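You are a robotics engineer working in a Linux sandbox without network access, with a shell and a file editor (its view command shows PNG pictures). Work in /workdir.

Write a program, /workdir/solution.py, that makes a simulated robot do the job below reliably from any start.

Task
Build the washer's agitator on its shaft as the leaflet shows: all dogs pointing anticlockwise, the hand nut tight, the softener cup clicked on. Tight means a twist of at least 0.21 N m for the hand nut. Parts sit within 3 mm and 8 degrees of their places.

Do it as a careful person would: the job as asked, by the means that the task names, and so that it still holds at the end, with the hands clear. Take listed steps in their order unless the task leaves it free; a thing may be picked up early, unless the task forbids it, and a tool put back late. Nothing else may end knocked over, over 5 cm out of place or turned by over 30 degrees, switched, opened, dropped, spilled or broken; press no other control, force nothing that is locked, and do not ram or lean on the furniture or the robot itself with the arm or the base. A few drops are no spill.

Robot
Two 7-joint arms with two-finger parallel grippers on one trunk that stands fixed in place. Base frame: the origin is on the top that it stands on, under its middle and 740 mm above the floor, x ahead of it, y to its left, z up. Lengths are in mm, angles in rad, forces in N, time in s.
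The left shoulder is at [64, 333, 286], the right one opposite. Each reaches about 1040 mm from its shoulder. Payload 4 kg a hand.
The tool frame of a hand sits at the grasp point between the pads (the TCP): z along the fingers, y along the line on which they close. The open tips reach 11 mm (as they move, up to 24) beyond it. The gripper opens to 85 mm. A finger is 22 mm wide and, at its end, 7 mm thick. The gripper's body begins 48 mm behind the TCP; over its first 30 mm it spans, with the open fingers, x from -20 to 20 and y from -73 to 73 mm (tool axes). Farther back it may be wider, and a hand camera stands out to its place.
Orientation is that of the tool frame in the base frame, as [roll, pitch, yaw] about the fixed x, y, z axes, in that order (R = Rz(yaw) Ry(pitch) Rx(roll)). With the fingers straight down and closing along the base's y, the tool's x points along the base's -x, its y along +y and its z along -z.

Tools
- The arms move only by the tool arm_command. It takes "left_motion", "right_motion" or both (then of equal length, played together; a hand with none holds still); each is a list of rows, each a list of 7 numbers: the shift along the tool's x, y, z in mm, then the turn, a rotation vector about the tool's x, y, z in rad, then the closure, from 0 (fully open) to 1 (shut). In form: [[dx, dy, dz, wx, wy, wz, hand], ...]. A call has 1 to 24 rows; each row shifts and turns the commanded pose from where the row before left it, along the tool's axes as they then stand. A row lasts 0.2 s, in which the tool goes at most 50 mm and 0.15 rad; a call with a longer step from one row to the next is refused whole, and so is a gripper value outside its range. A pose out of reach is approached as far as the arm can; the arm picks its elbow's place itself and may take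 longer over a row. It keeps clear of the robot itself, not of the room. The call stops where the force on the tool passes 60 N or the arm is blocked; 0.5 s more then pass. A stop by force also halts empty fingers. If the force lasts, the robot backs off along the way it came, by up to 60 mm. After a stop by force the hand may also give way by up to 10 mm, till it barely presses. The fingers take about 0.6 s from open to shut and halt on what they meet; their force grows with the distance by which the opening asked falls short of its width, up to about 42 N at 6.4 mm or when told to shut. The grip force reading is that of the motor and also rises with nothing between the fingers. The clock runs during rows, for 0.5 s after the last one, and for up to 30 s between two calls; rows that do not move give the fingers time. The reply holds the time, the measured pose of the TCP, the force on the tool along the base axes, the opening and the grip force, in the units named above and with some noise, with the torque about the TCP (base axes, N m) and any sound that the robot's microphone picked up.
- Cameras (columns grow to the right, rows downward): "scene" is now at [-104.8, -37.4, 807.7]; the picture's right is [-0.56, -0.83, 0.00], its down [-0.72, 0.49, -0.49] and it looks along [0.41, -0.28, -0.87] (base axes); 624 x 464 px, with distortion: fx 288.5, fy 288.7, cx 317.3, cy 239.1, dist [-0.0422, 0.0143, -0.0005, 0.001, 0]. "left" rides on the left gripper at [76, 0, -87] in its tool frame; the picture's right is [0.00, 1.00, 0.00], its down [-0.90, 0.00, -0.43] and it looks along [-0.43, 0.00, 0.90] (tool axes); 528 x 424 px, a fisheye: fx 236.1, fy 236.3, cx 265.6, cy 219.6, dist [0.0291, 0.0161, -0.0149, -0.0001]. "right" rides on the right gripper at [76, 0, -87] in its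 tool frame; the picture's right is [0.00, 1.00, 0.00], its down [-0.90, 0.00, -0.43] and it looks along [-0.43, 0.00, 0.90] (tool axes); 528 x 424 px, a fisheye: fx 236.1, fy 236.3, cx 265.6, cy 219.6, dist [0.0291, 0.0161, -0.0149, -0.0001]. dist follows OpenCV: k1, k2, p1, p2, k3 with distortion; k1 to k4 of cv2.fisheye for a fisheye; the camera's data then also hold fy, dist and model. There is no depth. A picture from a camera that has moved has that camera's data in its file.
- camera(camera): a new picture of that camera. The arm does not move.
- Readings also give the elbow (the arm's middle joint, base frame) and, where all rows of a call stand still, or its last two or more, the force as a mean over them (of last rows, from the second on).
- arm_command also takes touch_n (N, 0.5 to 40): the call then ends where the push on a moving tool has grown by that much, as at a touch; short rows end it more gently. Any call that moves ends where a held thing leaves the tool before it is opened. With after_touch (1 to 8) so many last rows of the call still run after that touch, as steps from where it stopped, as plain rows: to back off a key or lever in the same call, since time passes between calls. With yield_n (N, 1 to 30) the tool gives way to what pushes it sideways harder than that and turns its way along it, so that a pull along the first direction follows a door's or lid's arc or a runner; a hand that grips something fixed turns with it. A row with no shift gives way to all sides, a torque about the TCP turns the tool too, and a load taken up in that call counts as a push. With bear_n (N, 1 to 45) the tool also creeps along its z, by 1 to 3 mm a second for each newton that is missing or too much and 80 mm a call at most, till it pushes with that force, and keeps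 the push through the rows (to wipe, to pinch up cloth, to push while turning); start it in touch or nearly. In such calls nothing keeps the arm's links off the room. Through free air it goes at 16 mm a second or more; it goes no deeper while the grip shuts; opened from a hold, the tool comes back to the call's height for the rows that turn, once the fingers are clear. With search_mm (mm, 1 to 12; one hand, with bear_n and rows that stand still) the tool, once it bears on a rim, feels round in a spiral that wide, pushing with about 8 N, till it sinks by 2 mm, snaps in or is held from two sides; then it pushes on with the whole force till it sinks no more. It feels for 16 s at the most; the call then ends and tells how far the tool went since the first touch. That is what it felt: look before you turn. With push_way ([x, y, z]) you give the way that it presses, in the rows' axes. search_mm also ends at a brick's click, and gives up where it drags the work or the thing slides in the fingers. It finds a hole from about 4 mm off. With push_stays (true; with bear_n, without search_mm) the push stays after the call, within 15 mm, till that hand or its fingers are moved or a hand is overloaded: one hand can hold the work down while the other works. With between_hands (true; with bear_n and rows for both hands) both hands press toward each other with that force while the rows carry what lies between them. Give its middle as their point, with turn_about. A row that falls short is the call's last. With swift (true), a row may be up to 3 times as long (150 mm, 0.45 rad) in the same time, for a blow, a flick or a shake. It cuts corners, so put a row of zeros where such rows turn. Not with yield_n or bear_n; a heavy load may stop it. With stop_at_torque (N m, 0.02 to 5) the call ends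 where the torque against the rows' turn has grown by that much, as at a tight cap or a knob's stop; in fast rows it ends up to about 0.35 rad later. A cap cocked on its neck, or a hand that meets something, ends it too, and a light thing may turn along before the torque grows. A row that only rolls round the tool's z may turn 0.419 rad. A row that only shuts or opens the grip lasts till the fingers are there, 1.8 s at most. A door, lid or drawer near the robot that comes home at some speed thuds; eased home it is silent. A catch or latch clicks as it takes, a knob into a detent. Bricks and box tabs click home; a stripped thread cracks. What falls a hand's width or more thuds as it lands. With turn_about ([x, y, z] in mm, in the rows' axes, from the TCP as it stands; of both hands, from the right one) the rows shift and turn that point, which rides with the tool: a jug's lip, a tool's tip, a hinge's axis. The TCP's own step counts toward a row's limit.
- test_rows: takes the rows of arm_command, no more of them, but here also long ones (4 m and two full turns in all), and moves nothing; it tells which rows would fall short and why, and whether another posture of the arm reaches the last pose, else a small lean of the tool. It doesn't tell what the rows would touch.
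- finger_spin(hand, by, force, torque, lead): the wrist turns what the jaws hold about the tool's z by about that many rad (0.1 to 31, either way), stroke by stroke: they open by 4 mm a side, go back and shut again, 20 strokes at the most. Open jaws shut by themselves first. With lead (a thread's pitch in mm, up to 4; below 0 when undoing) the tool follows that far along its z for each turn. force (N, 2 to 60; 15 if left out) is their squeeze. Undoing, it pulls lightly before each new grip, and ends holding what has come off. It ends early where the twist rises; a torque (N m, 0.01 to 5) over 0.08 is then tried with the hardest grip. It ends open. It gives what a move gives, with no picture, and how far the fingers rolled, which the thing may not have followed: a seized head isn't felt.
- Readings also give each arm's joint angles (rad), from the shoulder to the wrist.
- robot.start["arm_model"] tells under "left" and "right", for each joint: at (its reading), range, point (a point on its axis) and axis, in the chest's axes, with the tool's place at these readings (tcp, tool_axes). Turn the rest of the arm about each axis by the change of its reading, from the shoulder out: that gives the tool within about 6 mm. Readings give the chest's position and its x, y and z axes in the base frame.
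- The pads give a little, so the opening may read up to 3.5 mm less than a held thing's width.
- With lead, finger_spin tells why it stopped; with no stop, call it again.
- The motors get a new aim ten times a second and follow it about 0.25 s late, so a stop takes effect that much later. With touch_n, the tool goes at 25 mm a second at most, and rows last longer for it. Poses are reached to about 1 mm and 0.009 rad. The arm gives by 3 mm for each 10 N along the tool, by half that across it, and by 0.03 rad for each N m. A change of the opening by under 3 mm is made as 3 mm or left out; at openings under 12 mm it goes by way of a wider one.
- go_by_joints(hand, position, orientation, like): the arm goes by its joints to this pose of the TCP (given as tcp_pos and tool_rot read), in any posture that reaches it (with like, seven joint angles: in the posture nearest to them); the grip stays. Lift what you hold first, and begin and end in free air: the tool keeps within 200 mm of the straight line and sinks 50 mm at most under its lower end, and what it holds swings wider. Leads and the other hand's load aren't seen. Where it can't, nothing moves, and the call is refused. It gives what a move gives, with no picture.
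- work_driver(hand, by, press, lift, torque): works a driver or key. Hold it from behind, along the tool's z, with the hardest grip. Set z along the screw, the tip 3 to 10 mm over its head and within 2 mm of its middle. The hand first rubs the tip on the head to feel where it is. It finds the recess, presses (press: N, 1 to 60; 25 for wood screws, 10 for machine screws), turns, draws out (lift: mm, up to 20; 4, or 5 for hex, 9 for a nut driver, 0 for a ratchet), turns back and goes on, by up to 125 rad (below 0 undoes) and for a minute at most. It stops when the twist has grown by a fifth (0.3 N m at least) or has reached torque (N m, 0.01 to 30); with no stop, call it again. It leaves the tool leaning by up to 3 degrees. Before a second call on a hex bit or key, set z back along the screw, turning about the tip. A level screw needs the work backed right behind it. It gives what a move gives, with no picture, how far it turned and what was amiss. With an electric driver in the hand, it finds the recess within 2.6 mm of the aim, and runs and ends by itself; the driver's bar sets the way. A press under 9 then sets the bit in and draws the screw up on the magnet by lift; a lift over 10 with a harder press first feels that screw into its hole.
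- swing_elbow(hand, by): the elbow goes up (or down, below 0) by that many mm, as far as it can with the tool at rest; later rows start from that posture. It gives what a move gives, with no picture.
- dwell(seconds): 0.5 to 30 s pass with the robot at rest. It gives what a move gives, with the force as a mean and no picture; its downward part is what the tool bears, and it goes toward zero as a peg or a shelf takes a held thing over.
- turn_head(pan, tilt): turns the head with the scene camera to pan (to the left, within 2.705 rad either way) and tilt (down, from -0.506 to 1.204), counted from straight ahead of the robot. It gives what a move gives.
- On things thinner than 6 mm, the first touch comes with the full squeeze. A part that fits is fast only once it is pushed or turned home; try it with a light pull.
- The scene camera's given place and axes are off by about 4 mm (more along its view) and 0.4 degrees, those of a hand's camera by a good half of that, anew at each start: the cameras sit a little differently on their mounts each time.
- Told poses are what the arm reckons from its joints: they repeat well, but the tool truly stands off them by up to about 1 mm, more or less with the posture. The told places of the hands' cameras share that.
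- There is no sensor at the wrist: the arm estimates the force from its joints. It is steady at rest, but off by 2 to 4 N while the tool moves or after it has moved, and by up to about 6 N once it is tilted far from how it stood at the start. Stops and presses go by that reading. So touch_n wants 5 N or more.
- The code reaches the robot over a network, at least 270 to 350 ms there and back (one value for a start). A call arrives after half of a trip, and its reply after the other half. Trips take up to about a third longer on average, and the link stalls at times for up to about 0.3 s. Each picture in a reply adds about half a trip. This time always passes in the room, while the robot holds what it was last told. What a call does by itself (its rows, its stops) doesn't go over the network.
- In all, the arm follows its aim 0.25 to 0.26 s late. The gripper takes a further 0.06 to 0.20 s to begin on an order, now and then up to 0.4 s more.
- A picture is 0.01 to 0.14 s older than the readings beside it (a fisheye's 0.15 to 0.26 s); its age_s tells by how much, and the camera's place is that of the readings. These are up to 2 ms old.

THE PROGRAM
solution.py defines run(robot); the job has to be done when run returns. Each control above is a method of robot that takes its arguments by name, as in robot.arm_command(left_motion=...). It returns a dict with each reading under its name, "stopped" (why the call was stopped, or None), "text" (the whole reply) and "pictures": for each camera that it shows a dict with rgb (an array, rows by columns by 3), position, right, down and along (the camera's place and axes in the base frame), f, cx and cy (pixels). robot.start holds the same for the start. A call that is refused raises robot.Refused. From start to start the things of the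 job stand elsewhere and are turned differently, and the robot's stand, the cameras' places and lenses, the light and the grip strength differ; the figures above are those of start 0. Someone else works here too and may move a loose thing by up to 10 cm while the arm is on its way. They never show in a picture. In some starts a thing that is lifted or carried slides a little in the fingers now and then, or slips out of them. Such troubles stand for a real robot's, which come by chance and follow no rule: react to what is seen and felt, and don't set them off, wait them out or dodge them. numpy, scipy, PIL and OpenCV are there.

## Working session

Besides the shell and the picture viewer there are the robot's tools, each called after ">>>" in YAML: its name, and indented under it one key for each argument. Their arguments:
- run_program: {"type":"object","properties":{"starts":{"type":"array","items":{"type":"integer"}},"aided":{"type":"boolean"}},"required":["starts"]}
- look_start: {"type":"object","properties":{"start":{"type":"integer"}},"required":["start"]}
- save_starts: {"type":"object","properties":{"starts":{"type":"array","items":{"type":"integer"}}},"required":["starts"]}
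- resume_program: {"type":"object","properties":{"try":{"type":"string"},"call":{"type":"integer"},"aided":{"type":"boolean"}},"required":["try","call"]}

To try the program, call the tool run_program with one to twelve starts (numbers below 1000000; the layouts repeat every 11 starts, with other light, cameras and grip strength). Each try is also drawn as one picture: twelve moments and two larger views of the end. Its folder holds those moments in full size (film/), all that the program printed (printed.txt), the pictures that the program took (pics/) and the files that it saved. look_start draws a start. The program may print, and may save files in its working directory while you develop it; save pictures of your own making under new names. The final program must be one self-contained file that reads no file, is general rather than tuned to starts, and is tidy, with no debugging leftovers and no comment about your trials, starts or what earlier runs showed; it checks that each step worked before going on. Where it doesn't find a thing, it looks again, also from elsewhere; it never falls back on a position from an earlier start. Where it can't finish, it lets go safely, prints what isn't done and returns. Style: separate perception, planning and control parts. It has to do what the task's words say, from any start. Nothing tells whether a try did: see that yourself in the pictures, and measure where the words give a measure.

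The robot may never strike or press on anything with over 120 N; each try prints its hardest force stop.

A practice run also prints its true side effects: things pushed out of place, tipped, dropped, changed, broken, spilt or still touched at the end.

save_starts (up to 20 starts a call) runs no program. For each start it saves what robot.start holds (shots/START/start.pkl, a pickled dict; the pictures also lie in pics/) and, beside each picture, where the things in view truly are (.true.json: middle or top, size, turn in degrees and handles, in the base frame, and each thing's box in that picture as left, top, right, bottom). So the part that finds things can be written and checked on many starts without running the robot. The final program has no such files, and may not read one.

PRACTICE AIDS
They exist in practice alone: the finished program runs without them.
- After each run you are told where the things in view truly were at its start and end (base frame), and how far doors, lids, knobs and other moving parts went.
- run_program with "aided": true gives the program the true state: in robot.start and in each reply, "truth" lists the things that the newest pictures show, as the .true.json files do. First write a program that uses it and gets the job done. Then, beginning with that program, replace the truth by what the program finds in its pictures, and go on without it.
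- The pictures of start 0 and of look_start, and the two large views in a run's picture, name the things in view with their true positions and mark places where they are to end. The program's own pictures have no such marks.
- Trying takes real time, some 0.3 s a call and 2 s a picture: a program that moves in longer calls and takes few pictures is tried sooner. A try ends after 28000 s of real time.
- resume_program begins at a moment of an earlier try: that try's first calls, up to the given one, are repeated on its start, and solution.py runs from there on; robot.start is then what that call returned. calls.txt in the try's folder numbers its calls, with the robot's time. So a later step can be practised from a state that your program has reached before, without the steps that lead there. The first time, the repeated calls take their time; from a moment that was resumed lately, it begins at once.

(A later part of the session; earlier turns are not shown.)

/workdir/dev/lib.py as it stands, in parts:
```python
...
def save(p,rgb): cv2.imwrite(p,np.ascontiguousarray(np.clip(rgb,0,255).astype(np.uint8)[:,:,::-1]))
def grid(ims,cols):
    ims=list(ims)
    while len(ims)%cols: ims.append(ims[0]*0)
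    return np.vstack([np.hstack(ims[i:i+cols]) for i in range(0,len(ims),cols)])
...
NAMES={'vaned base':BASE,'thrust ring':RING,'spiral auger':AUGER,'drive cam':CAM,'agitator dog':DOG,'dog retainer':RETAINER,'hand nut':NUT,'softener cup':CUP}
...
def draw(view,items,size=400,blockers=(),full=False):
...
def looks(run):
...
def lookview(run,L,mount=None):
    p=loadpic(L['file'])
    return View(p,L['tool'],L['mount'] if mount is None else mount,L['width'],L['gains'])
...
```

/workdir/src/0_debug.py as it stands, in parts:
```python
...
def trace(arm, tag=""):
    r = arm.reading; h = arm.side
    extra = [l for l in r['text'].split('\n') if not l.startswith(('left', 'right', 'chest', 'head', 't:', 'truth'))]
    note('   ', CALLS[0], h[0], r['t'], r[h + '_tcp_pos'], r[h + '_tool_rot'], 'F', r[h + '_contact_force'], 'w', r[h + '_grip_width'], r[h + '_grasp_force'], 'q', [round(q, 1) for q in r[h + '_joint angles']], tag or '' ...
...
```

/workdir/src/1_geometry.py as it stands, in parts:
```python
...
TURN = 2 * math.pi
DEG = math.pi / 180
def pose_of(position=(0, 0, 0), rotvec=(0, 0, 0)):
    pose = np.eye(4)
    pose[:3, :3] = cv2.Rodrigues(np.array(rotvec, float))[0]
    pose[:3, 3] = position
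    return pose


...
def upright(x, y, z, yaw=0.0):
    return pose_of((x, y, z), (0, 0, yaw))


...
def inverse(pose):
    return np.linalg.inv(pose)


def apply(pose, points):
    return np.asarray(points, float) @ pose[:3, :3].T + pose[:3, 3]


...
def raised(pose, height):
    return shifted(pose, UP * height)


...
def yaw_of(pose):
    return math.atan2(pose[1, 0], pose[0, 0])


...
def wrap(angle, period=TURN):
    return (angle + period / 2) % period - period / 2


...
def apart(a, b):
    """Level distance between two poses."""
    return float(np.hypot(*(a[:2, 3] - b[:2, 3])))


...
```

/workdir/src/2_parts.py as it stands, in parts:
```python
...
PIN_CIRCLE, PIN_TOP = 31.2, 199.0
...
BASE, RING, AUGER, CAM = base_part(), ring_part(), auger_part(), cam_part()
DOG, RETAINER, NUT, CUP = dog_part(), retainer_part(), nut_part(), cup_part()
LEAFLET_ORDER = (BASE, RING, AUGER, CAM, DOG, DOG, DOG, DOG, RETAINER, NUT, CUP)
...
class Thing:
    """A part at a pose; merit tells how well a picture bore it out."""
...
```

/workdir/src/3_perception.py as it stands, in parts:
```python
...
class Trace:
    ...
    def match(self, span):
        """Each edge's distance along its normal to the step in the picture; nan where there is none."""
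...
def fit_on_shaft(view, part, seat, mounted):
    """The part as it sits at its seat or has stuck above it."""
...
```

View /workdir/runs/025_start19/film.png

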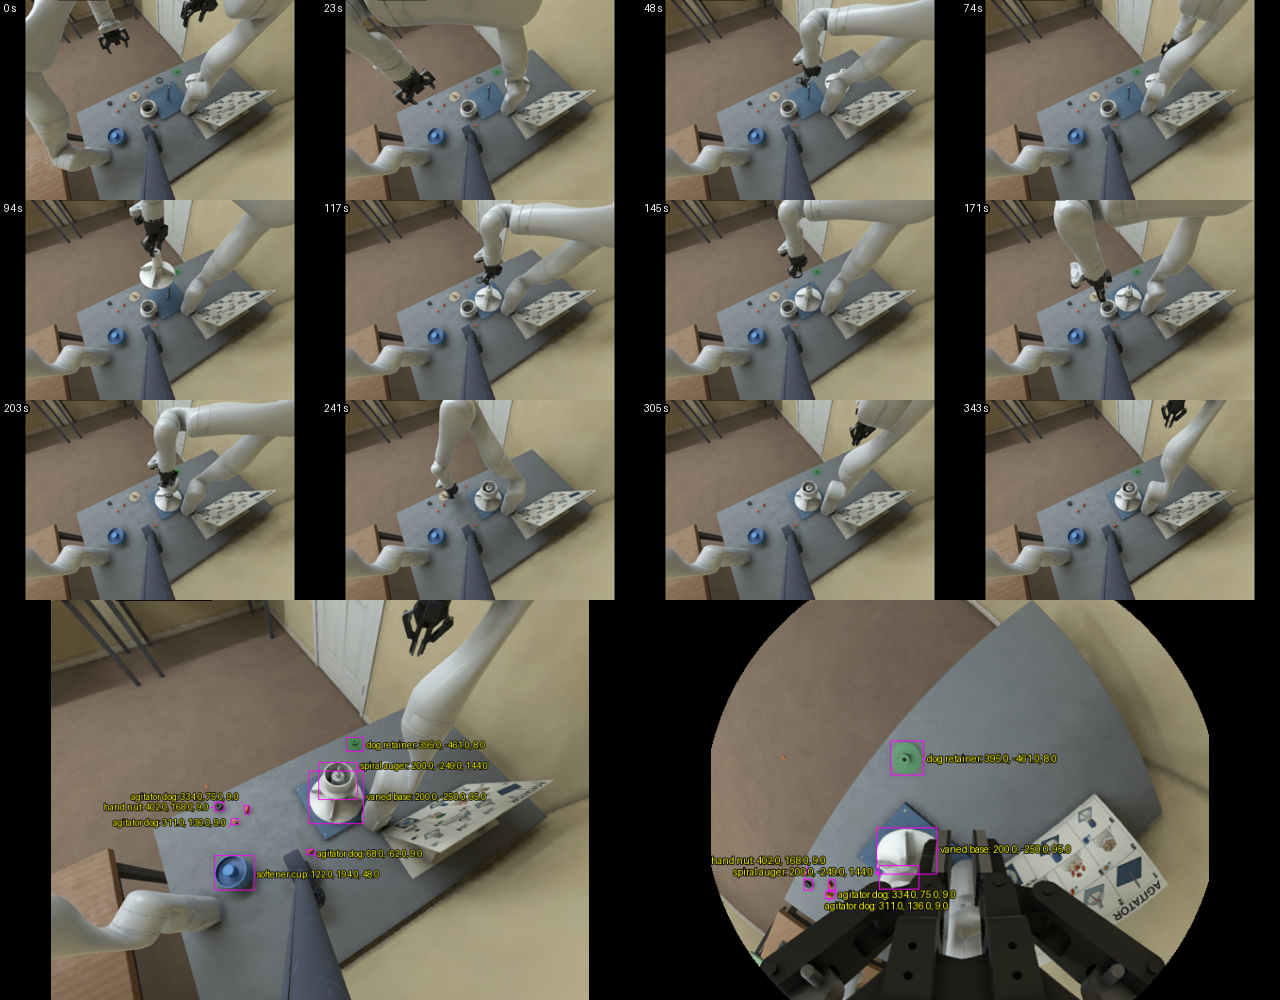

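```bash
cd /workdir; for s in 13 14 16 17 18 19 20 21; do echo == $s; grep -E '^(grip|recheck|lowered|confirm|SET|set)' runs/025_start$s/trace.txt | awk '/^grip/{printf "\n%s ",$2} /^recheck/{$1="";printf "%s |",$0} /^lowered/{printf " %s",$NF} /^confirm/{printf " c %s",$NF} /^SET/{printf " %s",$0} /^set/{printf " %s",$0}' | cut -c1-170; echo; done
```

```text
== 13

vaned  [ 0.62 0.06 -0.94] [-0. 0.1 0. ] 0.51 0.84 | 12.6 c 0.83
thrust  [ 0.45 -0.07 -0.8 ] [ 0. 0.4 -0. ] 0.69 0.74 | 164.4 c 0.97
auger  [ 0.22 -0.05 0.09] [ 0. 0.2 -0. ] 0.75 0.76 | 97.1 c 0.81
drive  [ 0.47 0.06 -0.49] [-0. 0.4 -0.2] 0.69 0.86 | 177.2 c 0.91
dog  [ 0.05 -0.08 -0.13] [ 0.1 -0.2 0.3] 0.93 0.98 | 182.9 c 1.0
dog  [-0.86 -0.02 0.97] [-0. -0.4 0.1] 0.81 0.81 | 183.0 c 1.0
dog  [-0.45 0.04 0.72] [-0. 0.5 -0.3] 0.82 0.83 | 182.6 c 1.0
dog  set down [180.   0.   0.] SETBACK the dog had to be set down
dog  [-0.25 -0.05 0.18] [ 0.1 -0.6 0. ] 0.98 0.98 | 182.6 c 1.0
retainer  [0.18 0.12 0.25] [-0.1 -0.6 -0. ] 0.73 1.0 | 215.7 215.4 201.2 c 0.66
hand  [-0.07 -0.06 0.18] [ 0. -0.1 0. ] 1.0 1.0 | 225.0 c 0.89
softener  [-0.23 0.01 0.25] [-0. -0.1 -0. ] 0.54 0.86 | 184.6 c 0.77

== 14

vaned  [1.55 0.21 0.05] [-0.1 0.6 0. ] 0.51 0.83 | 11.9 c 0.87
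thrust  [ 0.27 -0.04 -0.5 ] [ 0. -0.1 0. ] 0.84 0.81 | 165.1 c 0.97
auger  [0.13 0.05 0.6 ] [-0. -0. 0.] 0.62 0.94 | 96.8 c 0.95
drive  [ 0.33 0.08 -0.4 ] [-0. 0.2 0.1] 0.82 0.86 | 177.0 c 0.84 SETBACK the fingers did not close on the dog
dog  [ 0.25 -0.1 -0.37] [0.1 2. 0.2] 0.35 0.48 | 182.0 c 0.94
dog  [-0.13 0.05 0.02] [-0. 0.5 -0.1] 0.84 0.85 | 182.5 c 1.0
dog  [-2.6 0.79 2. ] [-0.8 -3.2 0.9] 0.37 0.52 | 182.2 c 1.0
dog  [-0.42 0.04 0.44] [-0.1 -0.3 0.1] 0.71 0.77 | 182.5 c 1.0
retainer  [0.1 0.11 0.05] [-0.1 -0. -0. ] 0.88 0.96 | 215.3 200.4 c 0.67
hand  [-0.04 0.03 0.1 ] [-0. 0.3 -0. ] 1.0 1.0 | 224.8 c 0.88
softener  [-0.31 -0.17 4.78] [ 0.1 -0.2 0. ] 0.38 0.87 | 184.7 c 0.83

== 16

vaned  [ 1.45 0.11 -0.24] [-0. 0.5 0.1] 0.53 0.81 | 11.9 c 0.8
thrust  [-0.2 -0.08 0.27] [-0. -0.6 0. ] 0.71 0.72 | 164.1 c 0.93
auger  [-0.19 -0. 0.24] [ 0. -0.3 0. ] 0.8 0.82 | 97.0 c 0.84
drive  [ 0.59 0.01 -0.42] [-0.1 0.8 0. ] 0.71 0.78 | 176.9 c 0.81
dog  [-2.73 -0.1 1.86] [ 0.1 -4.1 -0. ] 0.65 0.81 | 182.2 c 1.0
dog  [-0.16 0.02 -0.03] [ 0. -0.7 -0.2] 0.58 0.7 | 182.8 c 1.0 SETBACK the dog was not where it had been seen SETBACK the dog was not where it had been seen SETBACK the d

== 17

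vaned  [ 0.41 -0.01 -0.41] [-0. 0.1 -0. ] 0.64 0.81 | 11.7 c 0.87
thrust  [ 0.07 -0.13 -0.16] [ 0.1 -0.7 0. ] 0.9 0.83 | 164.0 c 0.93
auger  [-0.25 -0.04 0.2 ] [-0. -0.2 -0. ] 0.79 0.83 | 97.0 c 0.93
drive  [ 0.25 0.03 -0.39] [ 0. -0.7 0. ] 0.68 0.77 | 176.9 c 0.88
dog  [-0.43 -0.11 0.93] [0.1 0.5 0.6] 0.72 0.83 | 182.7 c 0.98
dog  [-3.73 -0.06 2.94] [ 0. -5.3 0. ] 0.69 0.87 | 182.8 c 1.0
dog  [-0.01 -0.01 0.67] [0. 1.4 0.2] 0.61 0.77 | 182.7 c 1.0
dog  [-0.64 -0.09 0.41] [ 0.1 -0.9 0.1] 0.88 0.94 | 182.6 c 1.0
retainer  [0.28 0.11 0.03] [-0. -0.3 -0. ] 0.74 0.94 | 201.5 c 0.69
hand  set down [160. -20.   0.] SETBACK the hand nut had to be set down
hand  [-0.13 0.01 0.16] [-0. -0.7 -0. ] 0.96 0.94 | 224.9 c 0.88
softener  [-0.12 0.02 0.14] [-0. -0. -0.] 0.71 0.87 | 185.0 c 0.8

== 18

vaned  [ 1.18 0.01 -0.48] [-0. 0.4 0. ] 0.43 0.81 | 12.1 c 0.82
thrust  [ 0.69 -0.22 -1.19] [0.1 0.3 0. ] 0.8 0.75 | 164.5 c 0.97 SETBACK the fingers did not close on the auger
auger  [0.47 0.04 0.5 ] [-0. 0.3 -0. ] 0.7 0.76 | 96.9 c 0.77
drive  [ 0.31 -0.04 -0.38] [0. 0.2 0.1] 0.8 0.85 | 176.9 c 0.9
dog  [-2.41 -0.11 1.93] [ 0.1 -3.4 -0.4] 0.7 0.77 | 182.5 c 1.0
dog  [-0.06 -0.04 0.17] [ 0. 0.3 -0.1] 0.88 0.9 | 182.6 c 0.97
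dog  [-0.03 -0.19 0.31] [ 0.2 0.3 -0.6] 0.62 0.81 | 182.7 c 1.0
dog  [-0.64 0.13 0.94] [-0.1 0.3 -0.2] 0.68 0.76 | 183.0 c 0.97
retainer  [0.02 0.04 0.19] [-0. 0.1 0. ] 0.87 0.94 | 215.8 216.0 201.4 c 0.7
hand  [-0.17 -0.01 0.23] [-0. -0.3 0. ] 0.98 0.98 | 224.8 c 0.88
softener  [-0.23 -0.04 0.17] [ 0.1 -0.1 0. ] 0.85 0.87 | 185.1 c 0.79

== 19

vaned  [ 1.86 -0.07 -0.15] [0. 0.7 0. ] 0.42 0.87 | 11.8 c 0.83
thrust  [ 0.28 -0.08 -0.25] [ 0. -0.2 0. ] 0.85 0.81 | 164.2 c 0.97
auger  [ 5.8 -0.05 -0.61] [0.1 4.1 0.1] 0.05 0.18 | 103.0 102.9 c 0.77 SETBACK the fingers did not close on the drive cam
drive  SETBACK the arm did not get where it was sent SETBACK the drive cam was not found

== 20

vaned  [ 1.78 0.2 -0.3 ] [-0.1 0.6 0.1] 0.31 0.85 | 12.2 c 0.81
thrust  [ 0.49 -0.04 -1.09] [-0. 0.4 0. ] 0.73 0.72 | 164.7 c 0.97
auger  [0.37 0. 0.23] [ 0. 0.2 -0. ] 0.77 0.75 | 97.4 c 0.88
drive  [ 0.34 -0.06 -0.27] [ 0.1 0.1 -0.2] 0.67 0.8 | 177.4 c 0.88
dog  [-2.09 0.16 1.56] [-0.1 -3.1 -0.2] 0.6 0.67 | 183.2 c 1.0
dog  [ 0.14 -0.13 -0.09] [ 0.1 0.1 -0.1] 0.89 0.98 | 183.4 c 1.0
dog  [-0.24 -0.15 0.49] [ 0.1 0.1 -0.1] 0.77 0.78 | 183.1 c 1.0
dog  [-0.9 0.07 1.43] [-0.1 0.3 0.2] 0.85 0.89 | 183.0 c 1.0
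retainer  [0.25 0.18 0.23] [-0.1 0.3 -0. ] 0.76 0.92 | 215.7 215.5 201.4 c 0.69
hand  [-0.06 0.03 0.18] [ 0. 0.4 -0. ] 1.0 1.0 | 225.1 c 0.88
softener  [-0.06 -0.01 -0. ] [0. 0. 0.] 0.73 0.86 | 185.5 c 0.82

== 21

vaned  [ 0.12 -0.13 -0.37] [0. 0.1 0. ] 0.66 0.86 | 11.6 c 0.86
thrust  [ 0.07 -0.14 0.07] [ 0. -0.6 0. ] 0.8 0.94 | 164.3 c 0.97
auger  SETBACK the arm did not get where it was sent
auger  [-0.1 0.24 5.02] [-0.1 -0.5 0. ] 0.23 0.82 | 96.5 c 0.97
drive  [ 0.4 0.12 -0.43] [-0.1 0.1 -0.2] 0.8 0.86 | 177.1 c 0.92 SETBACK the arm did not get where it was sent
dog  [-3.46 -0.08 2.66] [ 0.1 -4.9 -0.3] 0.66 0.88 | 197.4 197.4 182.9 c 0.97
dog  [-0.08 -0.03 0.58] [ 0.1 0.7 -0.2] 0.79 0.83 | 182.7 c 0.97
dog  [-1.83 0.02 1.16] [ 0. -3.2 -0.6] 0.7 0.77 | 182.5 c 0.95
dog  [-0.07 -0. 0.18] [ 0. 0.3 -0.2] 0.98 1.0 | 182.4 c 0.98
retainer  [-0.03 0.03 0.73] [ 0. -1. -0.] 0.72 1.0 | 215.8 215.6 215.6 201.4 c 0.71
hand  [-0.11 0.02 0.14] [-0. -0.4 -0. ] 1.0 0.96 | 224.7 c 0.88
softener  [-0.11 -0.01 0.14] [-0. -0. -0.] 0.65 0.86 | 184.7 c 0.82
```

```bash
cd /workdir/dev; cat > t18.py <<'E'
from lib import *
import re
# held part's true pose in the tool frame, per look
for run in sys.argv[1:]:
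    LL={L['call']:L for L in looks(run)}; lines=open(f'../runs/{run}/trace.txt').read().split('\n'); last=None
    for l in lines:
        if l.startswith('    look'): last=LL[int(l.split()[1])]
        if l.startswith(('grip','recheck')) and last['truth']:
            T=last['tool']; q=min(last['truth'],key=lambda q:np.linalg.norm(np.array(q['centre'])-T[:3,3]-[0,0,-25]) if l.startswith('grip') or q['name']==name else 1e9)
            if l.startswith('grip'):
                q=min([q for q in last['truth'] if q['name'] in NAMES and NAMES[q['name']].name==re.match(r'grip (.*?) \[',l)[1]] or [q],key=lambda q:np.linalg.norm(np.array(q['centre'])-T[:3,3])); name=q['name']
            c=apply(inverse(T),q['centre']); y=wrap(q['yaw']*DEG-yaw_of(T))/DEG
            if l.startswith('grip'): c0,y0=c,y
            elif np.abs(c-c0).max()>1.8 or q['tilt']>1 or abs(wrap((y-y0)*DEG))>3*DEG: print(run,last['call'],name,(c-c0).round(1),round(y-y0),q['tilt'],l)
E
python3 t18.py $(ls ../runs | grep -E '^02[35]_'); grep -A22 'grip auger' ../runs/025_start19/trace.txt | sed 's/ q \[[^]]*\]//' | cut -c1-150
```

```text
025_start14 173 agitator dog [-0.  -1.6 -0.2] -8 2 recheck [ 0.25 -0.1  -0.37] [0.1 2.  0.2] 0.35 0.48
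025_start14 241 agitator dog [ 0.3  0.8 -0.2] -9 1 recheck [-2.6   0.79  2.  ] [-0.8 -3.2  0.9] 0.37 0.52
025_start14 368 softener cup [-0.4  0.2  4.6] -7 0 recheck [-0.31 -0.17  4.78] [ 0.1 -0.2  0. ] 0.38 0.87
025_start18 173 agitator dog [ 1.8  0.1 -0.1] 1 1 recheck [-2.41 -0.11  1.93] [ 0.1 -3.4 -0.4] 0.7 0.77
025_start19 74 thrust ring [ 0.8 -0.8  0.2] -4 0 recheck [ 0.28 -0.08 -0.25] [ 0.  -0.2  0. ] 0.85 0.81
025_start19 106 spiral auger [-0.1 -0.5  5.9] 0 1 recheck [ 5.8  -0.05 -0.61] [0.1 4.1 0.1] 0.05 0.18
025_start21 126 spiral auger [-0.5  0.6  4.9] 1 1 recheck [-0.1   0.24  5.02] [-0.1 -0.5  0. ] 0.23 0.82
grip auger [-0.25 45.27 99.33] 74.9 0.68 moved [ 0.45 -0.13]
    101 r 190.0 [149.4, -66.3, 119.7] [-3.137, -0.002, 1.309] F [-0.5, 0.1, -1.8] w 5.2 26.4 
    102 r 192.6 [149.8, -66.5, 363.5] [3.14, 0.0, 1.307] F [0.8, 0.5, -3.9] w 5.2 27.1 
    103 r 194.7 [232.4, -156.6, 364.6] [-3.14, -0.007, 0.52] F [1.2, -0.3, -2.4] w 5.2 27.1 joints
    104 r 196.3 [177.7, -211.8, 363.9] [-3.138, -0.001, 0.514] F [-0.7, 0.3, -2.7] w 5.2 27.1 
    look 106
recheck [ 5.8  -0.05 -0.61] [0.1 4.1 0.1] 0.05 0.18
    107 r 200.1 [177.6, -212.0, 280.5] [-3.14, -0.001, 0.515] F [-1.3, 0.7, -2.8] w 5.2 26.7 
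    108 r 201.1 [178.1, -211.2, 280.1] [-3.141, 0.002, 0.513] F [-0.6, -1.7, -1.9] w 5.2 27.2 
    109 r 202.1 [178.3, -210.5, 280.8] [-3.141, 0.002, 0.513] F [-0.3, -1.2, -2.6] w 5.2 27.5 
    110 r 203.2 [178.2, -210.7, 280.5] [-3.141, 0.0, 0.513] F [-0.2, -0.9, -2.3] w 5.2 26.7 
    111 r 208.6 [178.4, -210.4, 202.4] [-3.14, 0.0, 0.513] F [-0.3, 0.1, -3.2] w 5.2 26.9 {'touch_n': 12} stopped in row 22 (right hand): the force on
lowered auger [0.1 0.7 6. ] 103.0
    112 r 209.6 [178.3, -210.6, 204.8] [-3.14, -0.002, 0.515] F [-2.3, -1.1, -2.5] w 5.2 27.7 
    113 r 210.6 [178.3, -210.5, 204.8] [3.141, 0.0, 0.515] F [-2.4, -1.1, -2.2] w 5.2 27.2 
    114 r 211.6 [178.5, -212.0, 205.1] [-3.139, -0.002, 0.515] F [-0.7, 0.3, -2.7] w 5.2 27.0 
    115 r 212.6 [179.0, -211.0, 205.8] [-3.139, 0.0, 0.515] F [-1.5, -1.1, -2.7] w 5.2 27.9 
    116 r 214.2 [178.8, -210.4, 202.3] [-3.14, -0.002, 0.513] F [-0.7, -1.1, -1.7] w 5.2 27.2 {'touch_n': 12} stopped in row 3 (right hand): the force
lowered auger [0.7 0.8 5.9] 102.9
    117 r 215.6 [178.8, -210.5, 202.3] [-3.14, -0.002, 0.515] F [-0.5, -0.8, -1.0] w 14.8 0.0 
    118 r 217.2 [178.2, -211.0, 275.4] [-3.14, -0.004, 0.513] F [-0.6, 0.4, -1.0] w 14.8 0.0 
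    look 120
confirm auger [-0.1  0.8 -0.7] 0.0 0.77
```

```bash
cd /workdir/dev; cat > t19.py <<'E'
from lib import *
for run in sys.argv[1:]:
    prev=None; print(run)
    for L in looks(run):
        T=L['truth'] or []; d={}
        for q in T:
            if q['name']=='agitator dog' and abs(q['centre'][2]-192)<3: d[round(q['yaw']/90)%4]=int(wrap(q['yaw'],90))
            if q['name']=='drive cam' and abs(q['centre'][2]-189)<3: d['cam']=int(wrap(q['yaw'],90))
        if len(d)>1 and d!=prev: print('  ',L['call'],[d.get(k,'.') for k in ('cam',0,1,2,3)],end=''); prev=d
    print()
E
python3 t19.py $(ls ../runs | grep -E '^02[35]_') | tr -d "'"; grep -E -A1 'look' ../runs/023_start11/trace.txt | grep -B1 confirm | tr '\n' ' ' | sed 's/--/\n/g' | cut -c1-100
```

```text
023_start11
   176 [0, ., ., ., -1]   203 [0, -3, ., ., -1]   235 [1, -2, ., 1, -1]   261 [0, -3, 2, 0, -5]
023_start12
   202 [1, ., ., ., -2]   233 [0, ., ., 0, -4]   265 [0, -1, ., 1, -4]   294 [0, -1, 0, 1, -4]
023_start13
   187 [0, ., 1, ., .]   216 [0, ., 2, ., -1]   247 [0, ., 2, 1, -1]
025_start13
   171 [0, ., 1, ., .]   203 [0, ., 0, ., -1]   235 [0, ., 0, 0, -1]   288 [0, 1, -1, 0, -1]
025_start14
   183 [0, ., -9, ., .]   221 [-1, ., -10, 0, .]   247 [0, ., -6, 0, -9]   280 [0, -2, -7, 4, -9]
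025_start16
   173 [0, ., ., ., 0]   205 [0, 0, ., ., -1]
025_start17
   171 [0, ., 0, ., .]   197 [0, ., 1, ., -1]   223 [0, -1, 1, ., -1]   254 [0, -1, 1, -3, -2]
025_start18
   185 [0, ., ., ., 0]   215 [0, ., 0, ., 0]   241 [0, 1, 1, ., 0]   269 [0, 1, 1, 1, 0]
025_start19

025_start20
   173 [0, ., ., ., 0]   201 [0, ., 0, ., 2]   236 [1, 1, 0, ., 2]   265 [0, 0, 0, -2, 1]
025_start21
   198 [0, ., ., ., 1]   226 [0, 1, ., ., 1]   258 [0, 1, ., 0, 1]   290 [0, 1, 1, 0, 3]
    look 60 confirm vaned base [-0.1  0.4  0.7] 0.8 0.9 
     look 92 confirm thrust ring [-0.4  0.4 -0.7] 0.0 0.97 
     look 118 confirm auger [ 0.6 -0.5  0.2] 0.0 0.84 
     look 150 confirm drive cam [0.8 0.9 3.2] 0.7 0.83 
     look 176 confirm dog [ 0.1 -0.2 -0.1] 0.2 1.0 
     look 203 confirm dog [-0.   0.  -0.3] 0.4 1.0 
     look 235 confirm dog [-0.   0.1  1.2] 0.3 0.95 
     look 261 confirm dog [-0.   0.4 -1.4] 1.8 1.0 
     look 294 confirm retainer [-0.2  0.3  0.1] 0.0 0.66 
     look 326 confirm hand nut [ 0.5  0.6 -0.7] 0.0 0.88 
     look 354 confirm softener cup [ 0.3 -0.1  1. ] 0.0 0.77 
```

```bash
cd /workdir/dev; cat >> lib.py <<'E'
def events(run,kinds):
    LL={L['call']:L for L in looks(run)}; last=None
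    for l in open(f'/workdir/runs/{run}/trace.txt').read().split('\n'):
        if l.startswith('    look'): last=LL[int(l.split()[1])]
        if l.startswith(kinds): yield l,last
def shaft_of(run):
    import re
    l=[l for l in open(f'/workdir/runs/{run}/trace.txt') if l.startswith('calib')][0]; n=[float(x) for x in re.findall(r'-?\d+\.?\d*',l)]
    return upright(n[3],n[4],0,n[5]*DEG)
RUNS=lambda pat:[d.split('/')[-1] for d in sorted(glob.glob('/workdir/runs/'+pat))]
E
cat > t20.py <<'E'
from lib import *
import collections
S=collections.defaultdict(list); ims=[]
for run in RUNS('02[35]_*'):
    sh=shaft_of(run); mounted=[]; prev=None
    for k,(l,L) in enumerate(events(run,'confirm')):
        part=LEAFLET_ORDER[k]; v=lookview(run,L)
        if part is DOG:
            pins=[sh@upright(0,0,0,j*TURN/4)@pose_of((PIN_CIRCLE,0,183)) for j in range(4)]; seat=min(pins,key=lambda p:apart(p,L['tool']))
        else: seat=raised(sh,part.seat)
        t=fit_on_shaft(v,part,seat,mounted); S[part.name,'there'].append((t.merit,(t.pose-seat)[2,3],apart(t.pose,seat)))
        if part in(CAM,RETAINER) and run[-2:] in('11','12','13','14'): ims.append(draw(v,[(part.shape,seat)],380,blockers=[(s,m.pose) for m in mounted for s in m.part.shape.solids]))
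        if prev: 
            t2=fit_on_shaft(prev,part,seat,mounted); S[part.name,'absent'].append((t2.merit,(t2.pose-seat)[2,3],apart(t2.pose,seat)))
        mounted.append(Thing(part,seat)); prev=v
for k,v in S.items(): print(k,len(v),np.percentile(v,[0,50,100],axis=0).T.round(2).tolist())
save('../tmp/a.png',grid(ims[:8],4))
E
python3 t20.py
```

```text
('vaned base', 'there') 11 [[0.8, 0.83, 0.9], [-0.01, 0.78, 1.41], [0.12, 0.4, 0.8]]
('thrust ring', 'there') 11 [[0.93, 0.95, 0.98], [-0.87, -0.36, 3.24], [0.17, 0.37, 0.78]]
('thrust ring', 'absent') 11 [[0.28, 0.52, 0.53], [-1.83, -0.86, 6.37], [0.09, 0.28, 1.23]]
('auger', 'there') 11 [[0.77, 0.84, 0.97], [-0.68, 0.28, 1.05], [0.5, 0.84, 1.26]]
('auger', 'absent') 11 [[0.13, 0.16, 0.29], [-0.04, 46.26, 77.85], [0.26, 0.81, 1.64]]
('drive cam', 'there') 10 [[0.78, 0.84, 0.9], [-0.32, 1.02, 3.42], [0.12, 0.75, 1.24]]
('drive cam', 'absent') 10 [[0.59, 0.7, 0.78], [-2.78, -0.91, 1.08], [0.03, 0.23, 1.7]]
('dog', 'there') 37 [[0.95, 1.0, 1.0], [-2.12, -0.48, 1.07], [0.04, 0.23, 0.97]]
('dog', 'absent') 37 [[0.0, 0.39, 0.55], [-3.27, 2.64, 7.57], [0.0, 1.25, 2.01]]
('retainer', 'there') 8 [[0.66, 0.69, 0.72], [0.09, 0.36, 0.74], [0.28, 0.42, 1.03]]
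('retainer', 'absent') 8 [[0.12, 0.22, 0.3], [-2.37, 23.53, 26.19], [0.26, 0.85, 2.35]]
('hand nut', 'there') 8 [[0.87, 0.88, 0.89], [0.01, 0.24, 1.46], [0.17, 0.38, 1.27]]
('hand nut', 'absent') 8 [[0.24, 0.3, 0.37], [0.92, 3.6, 5.1], [0.17, 1.08, 1.43]]
('softener cup', 'there') 8 [[0.77, 0.8, 0.83], [0.75, 0.93, 1.49], [0.31, 0.48, 0.68]]
('softener cup', 'absent') 8 [[0.07, 0.11, 0.16], [-1.75, 3.13, 7.66], [0.13, 1.45, 1.98]]
```

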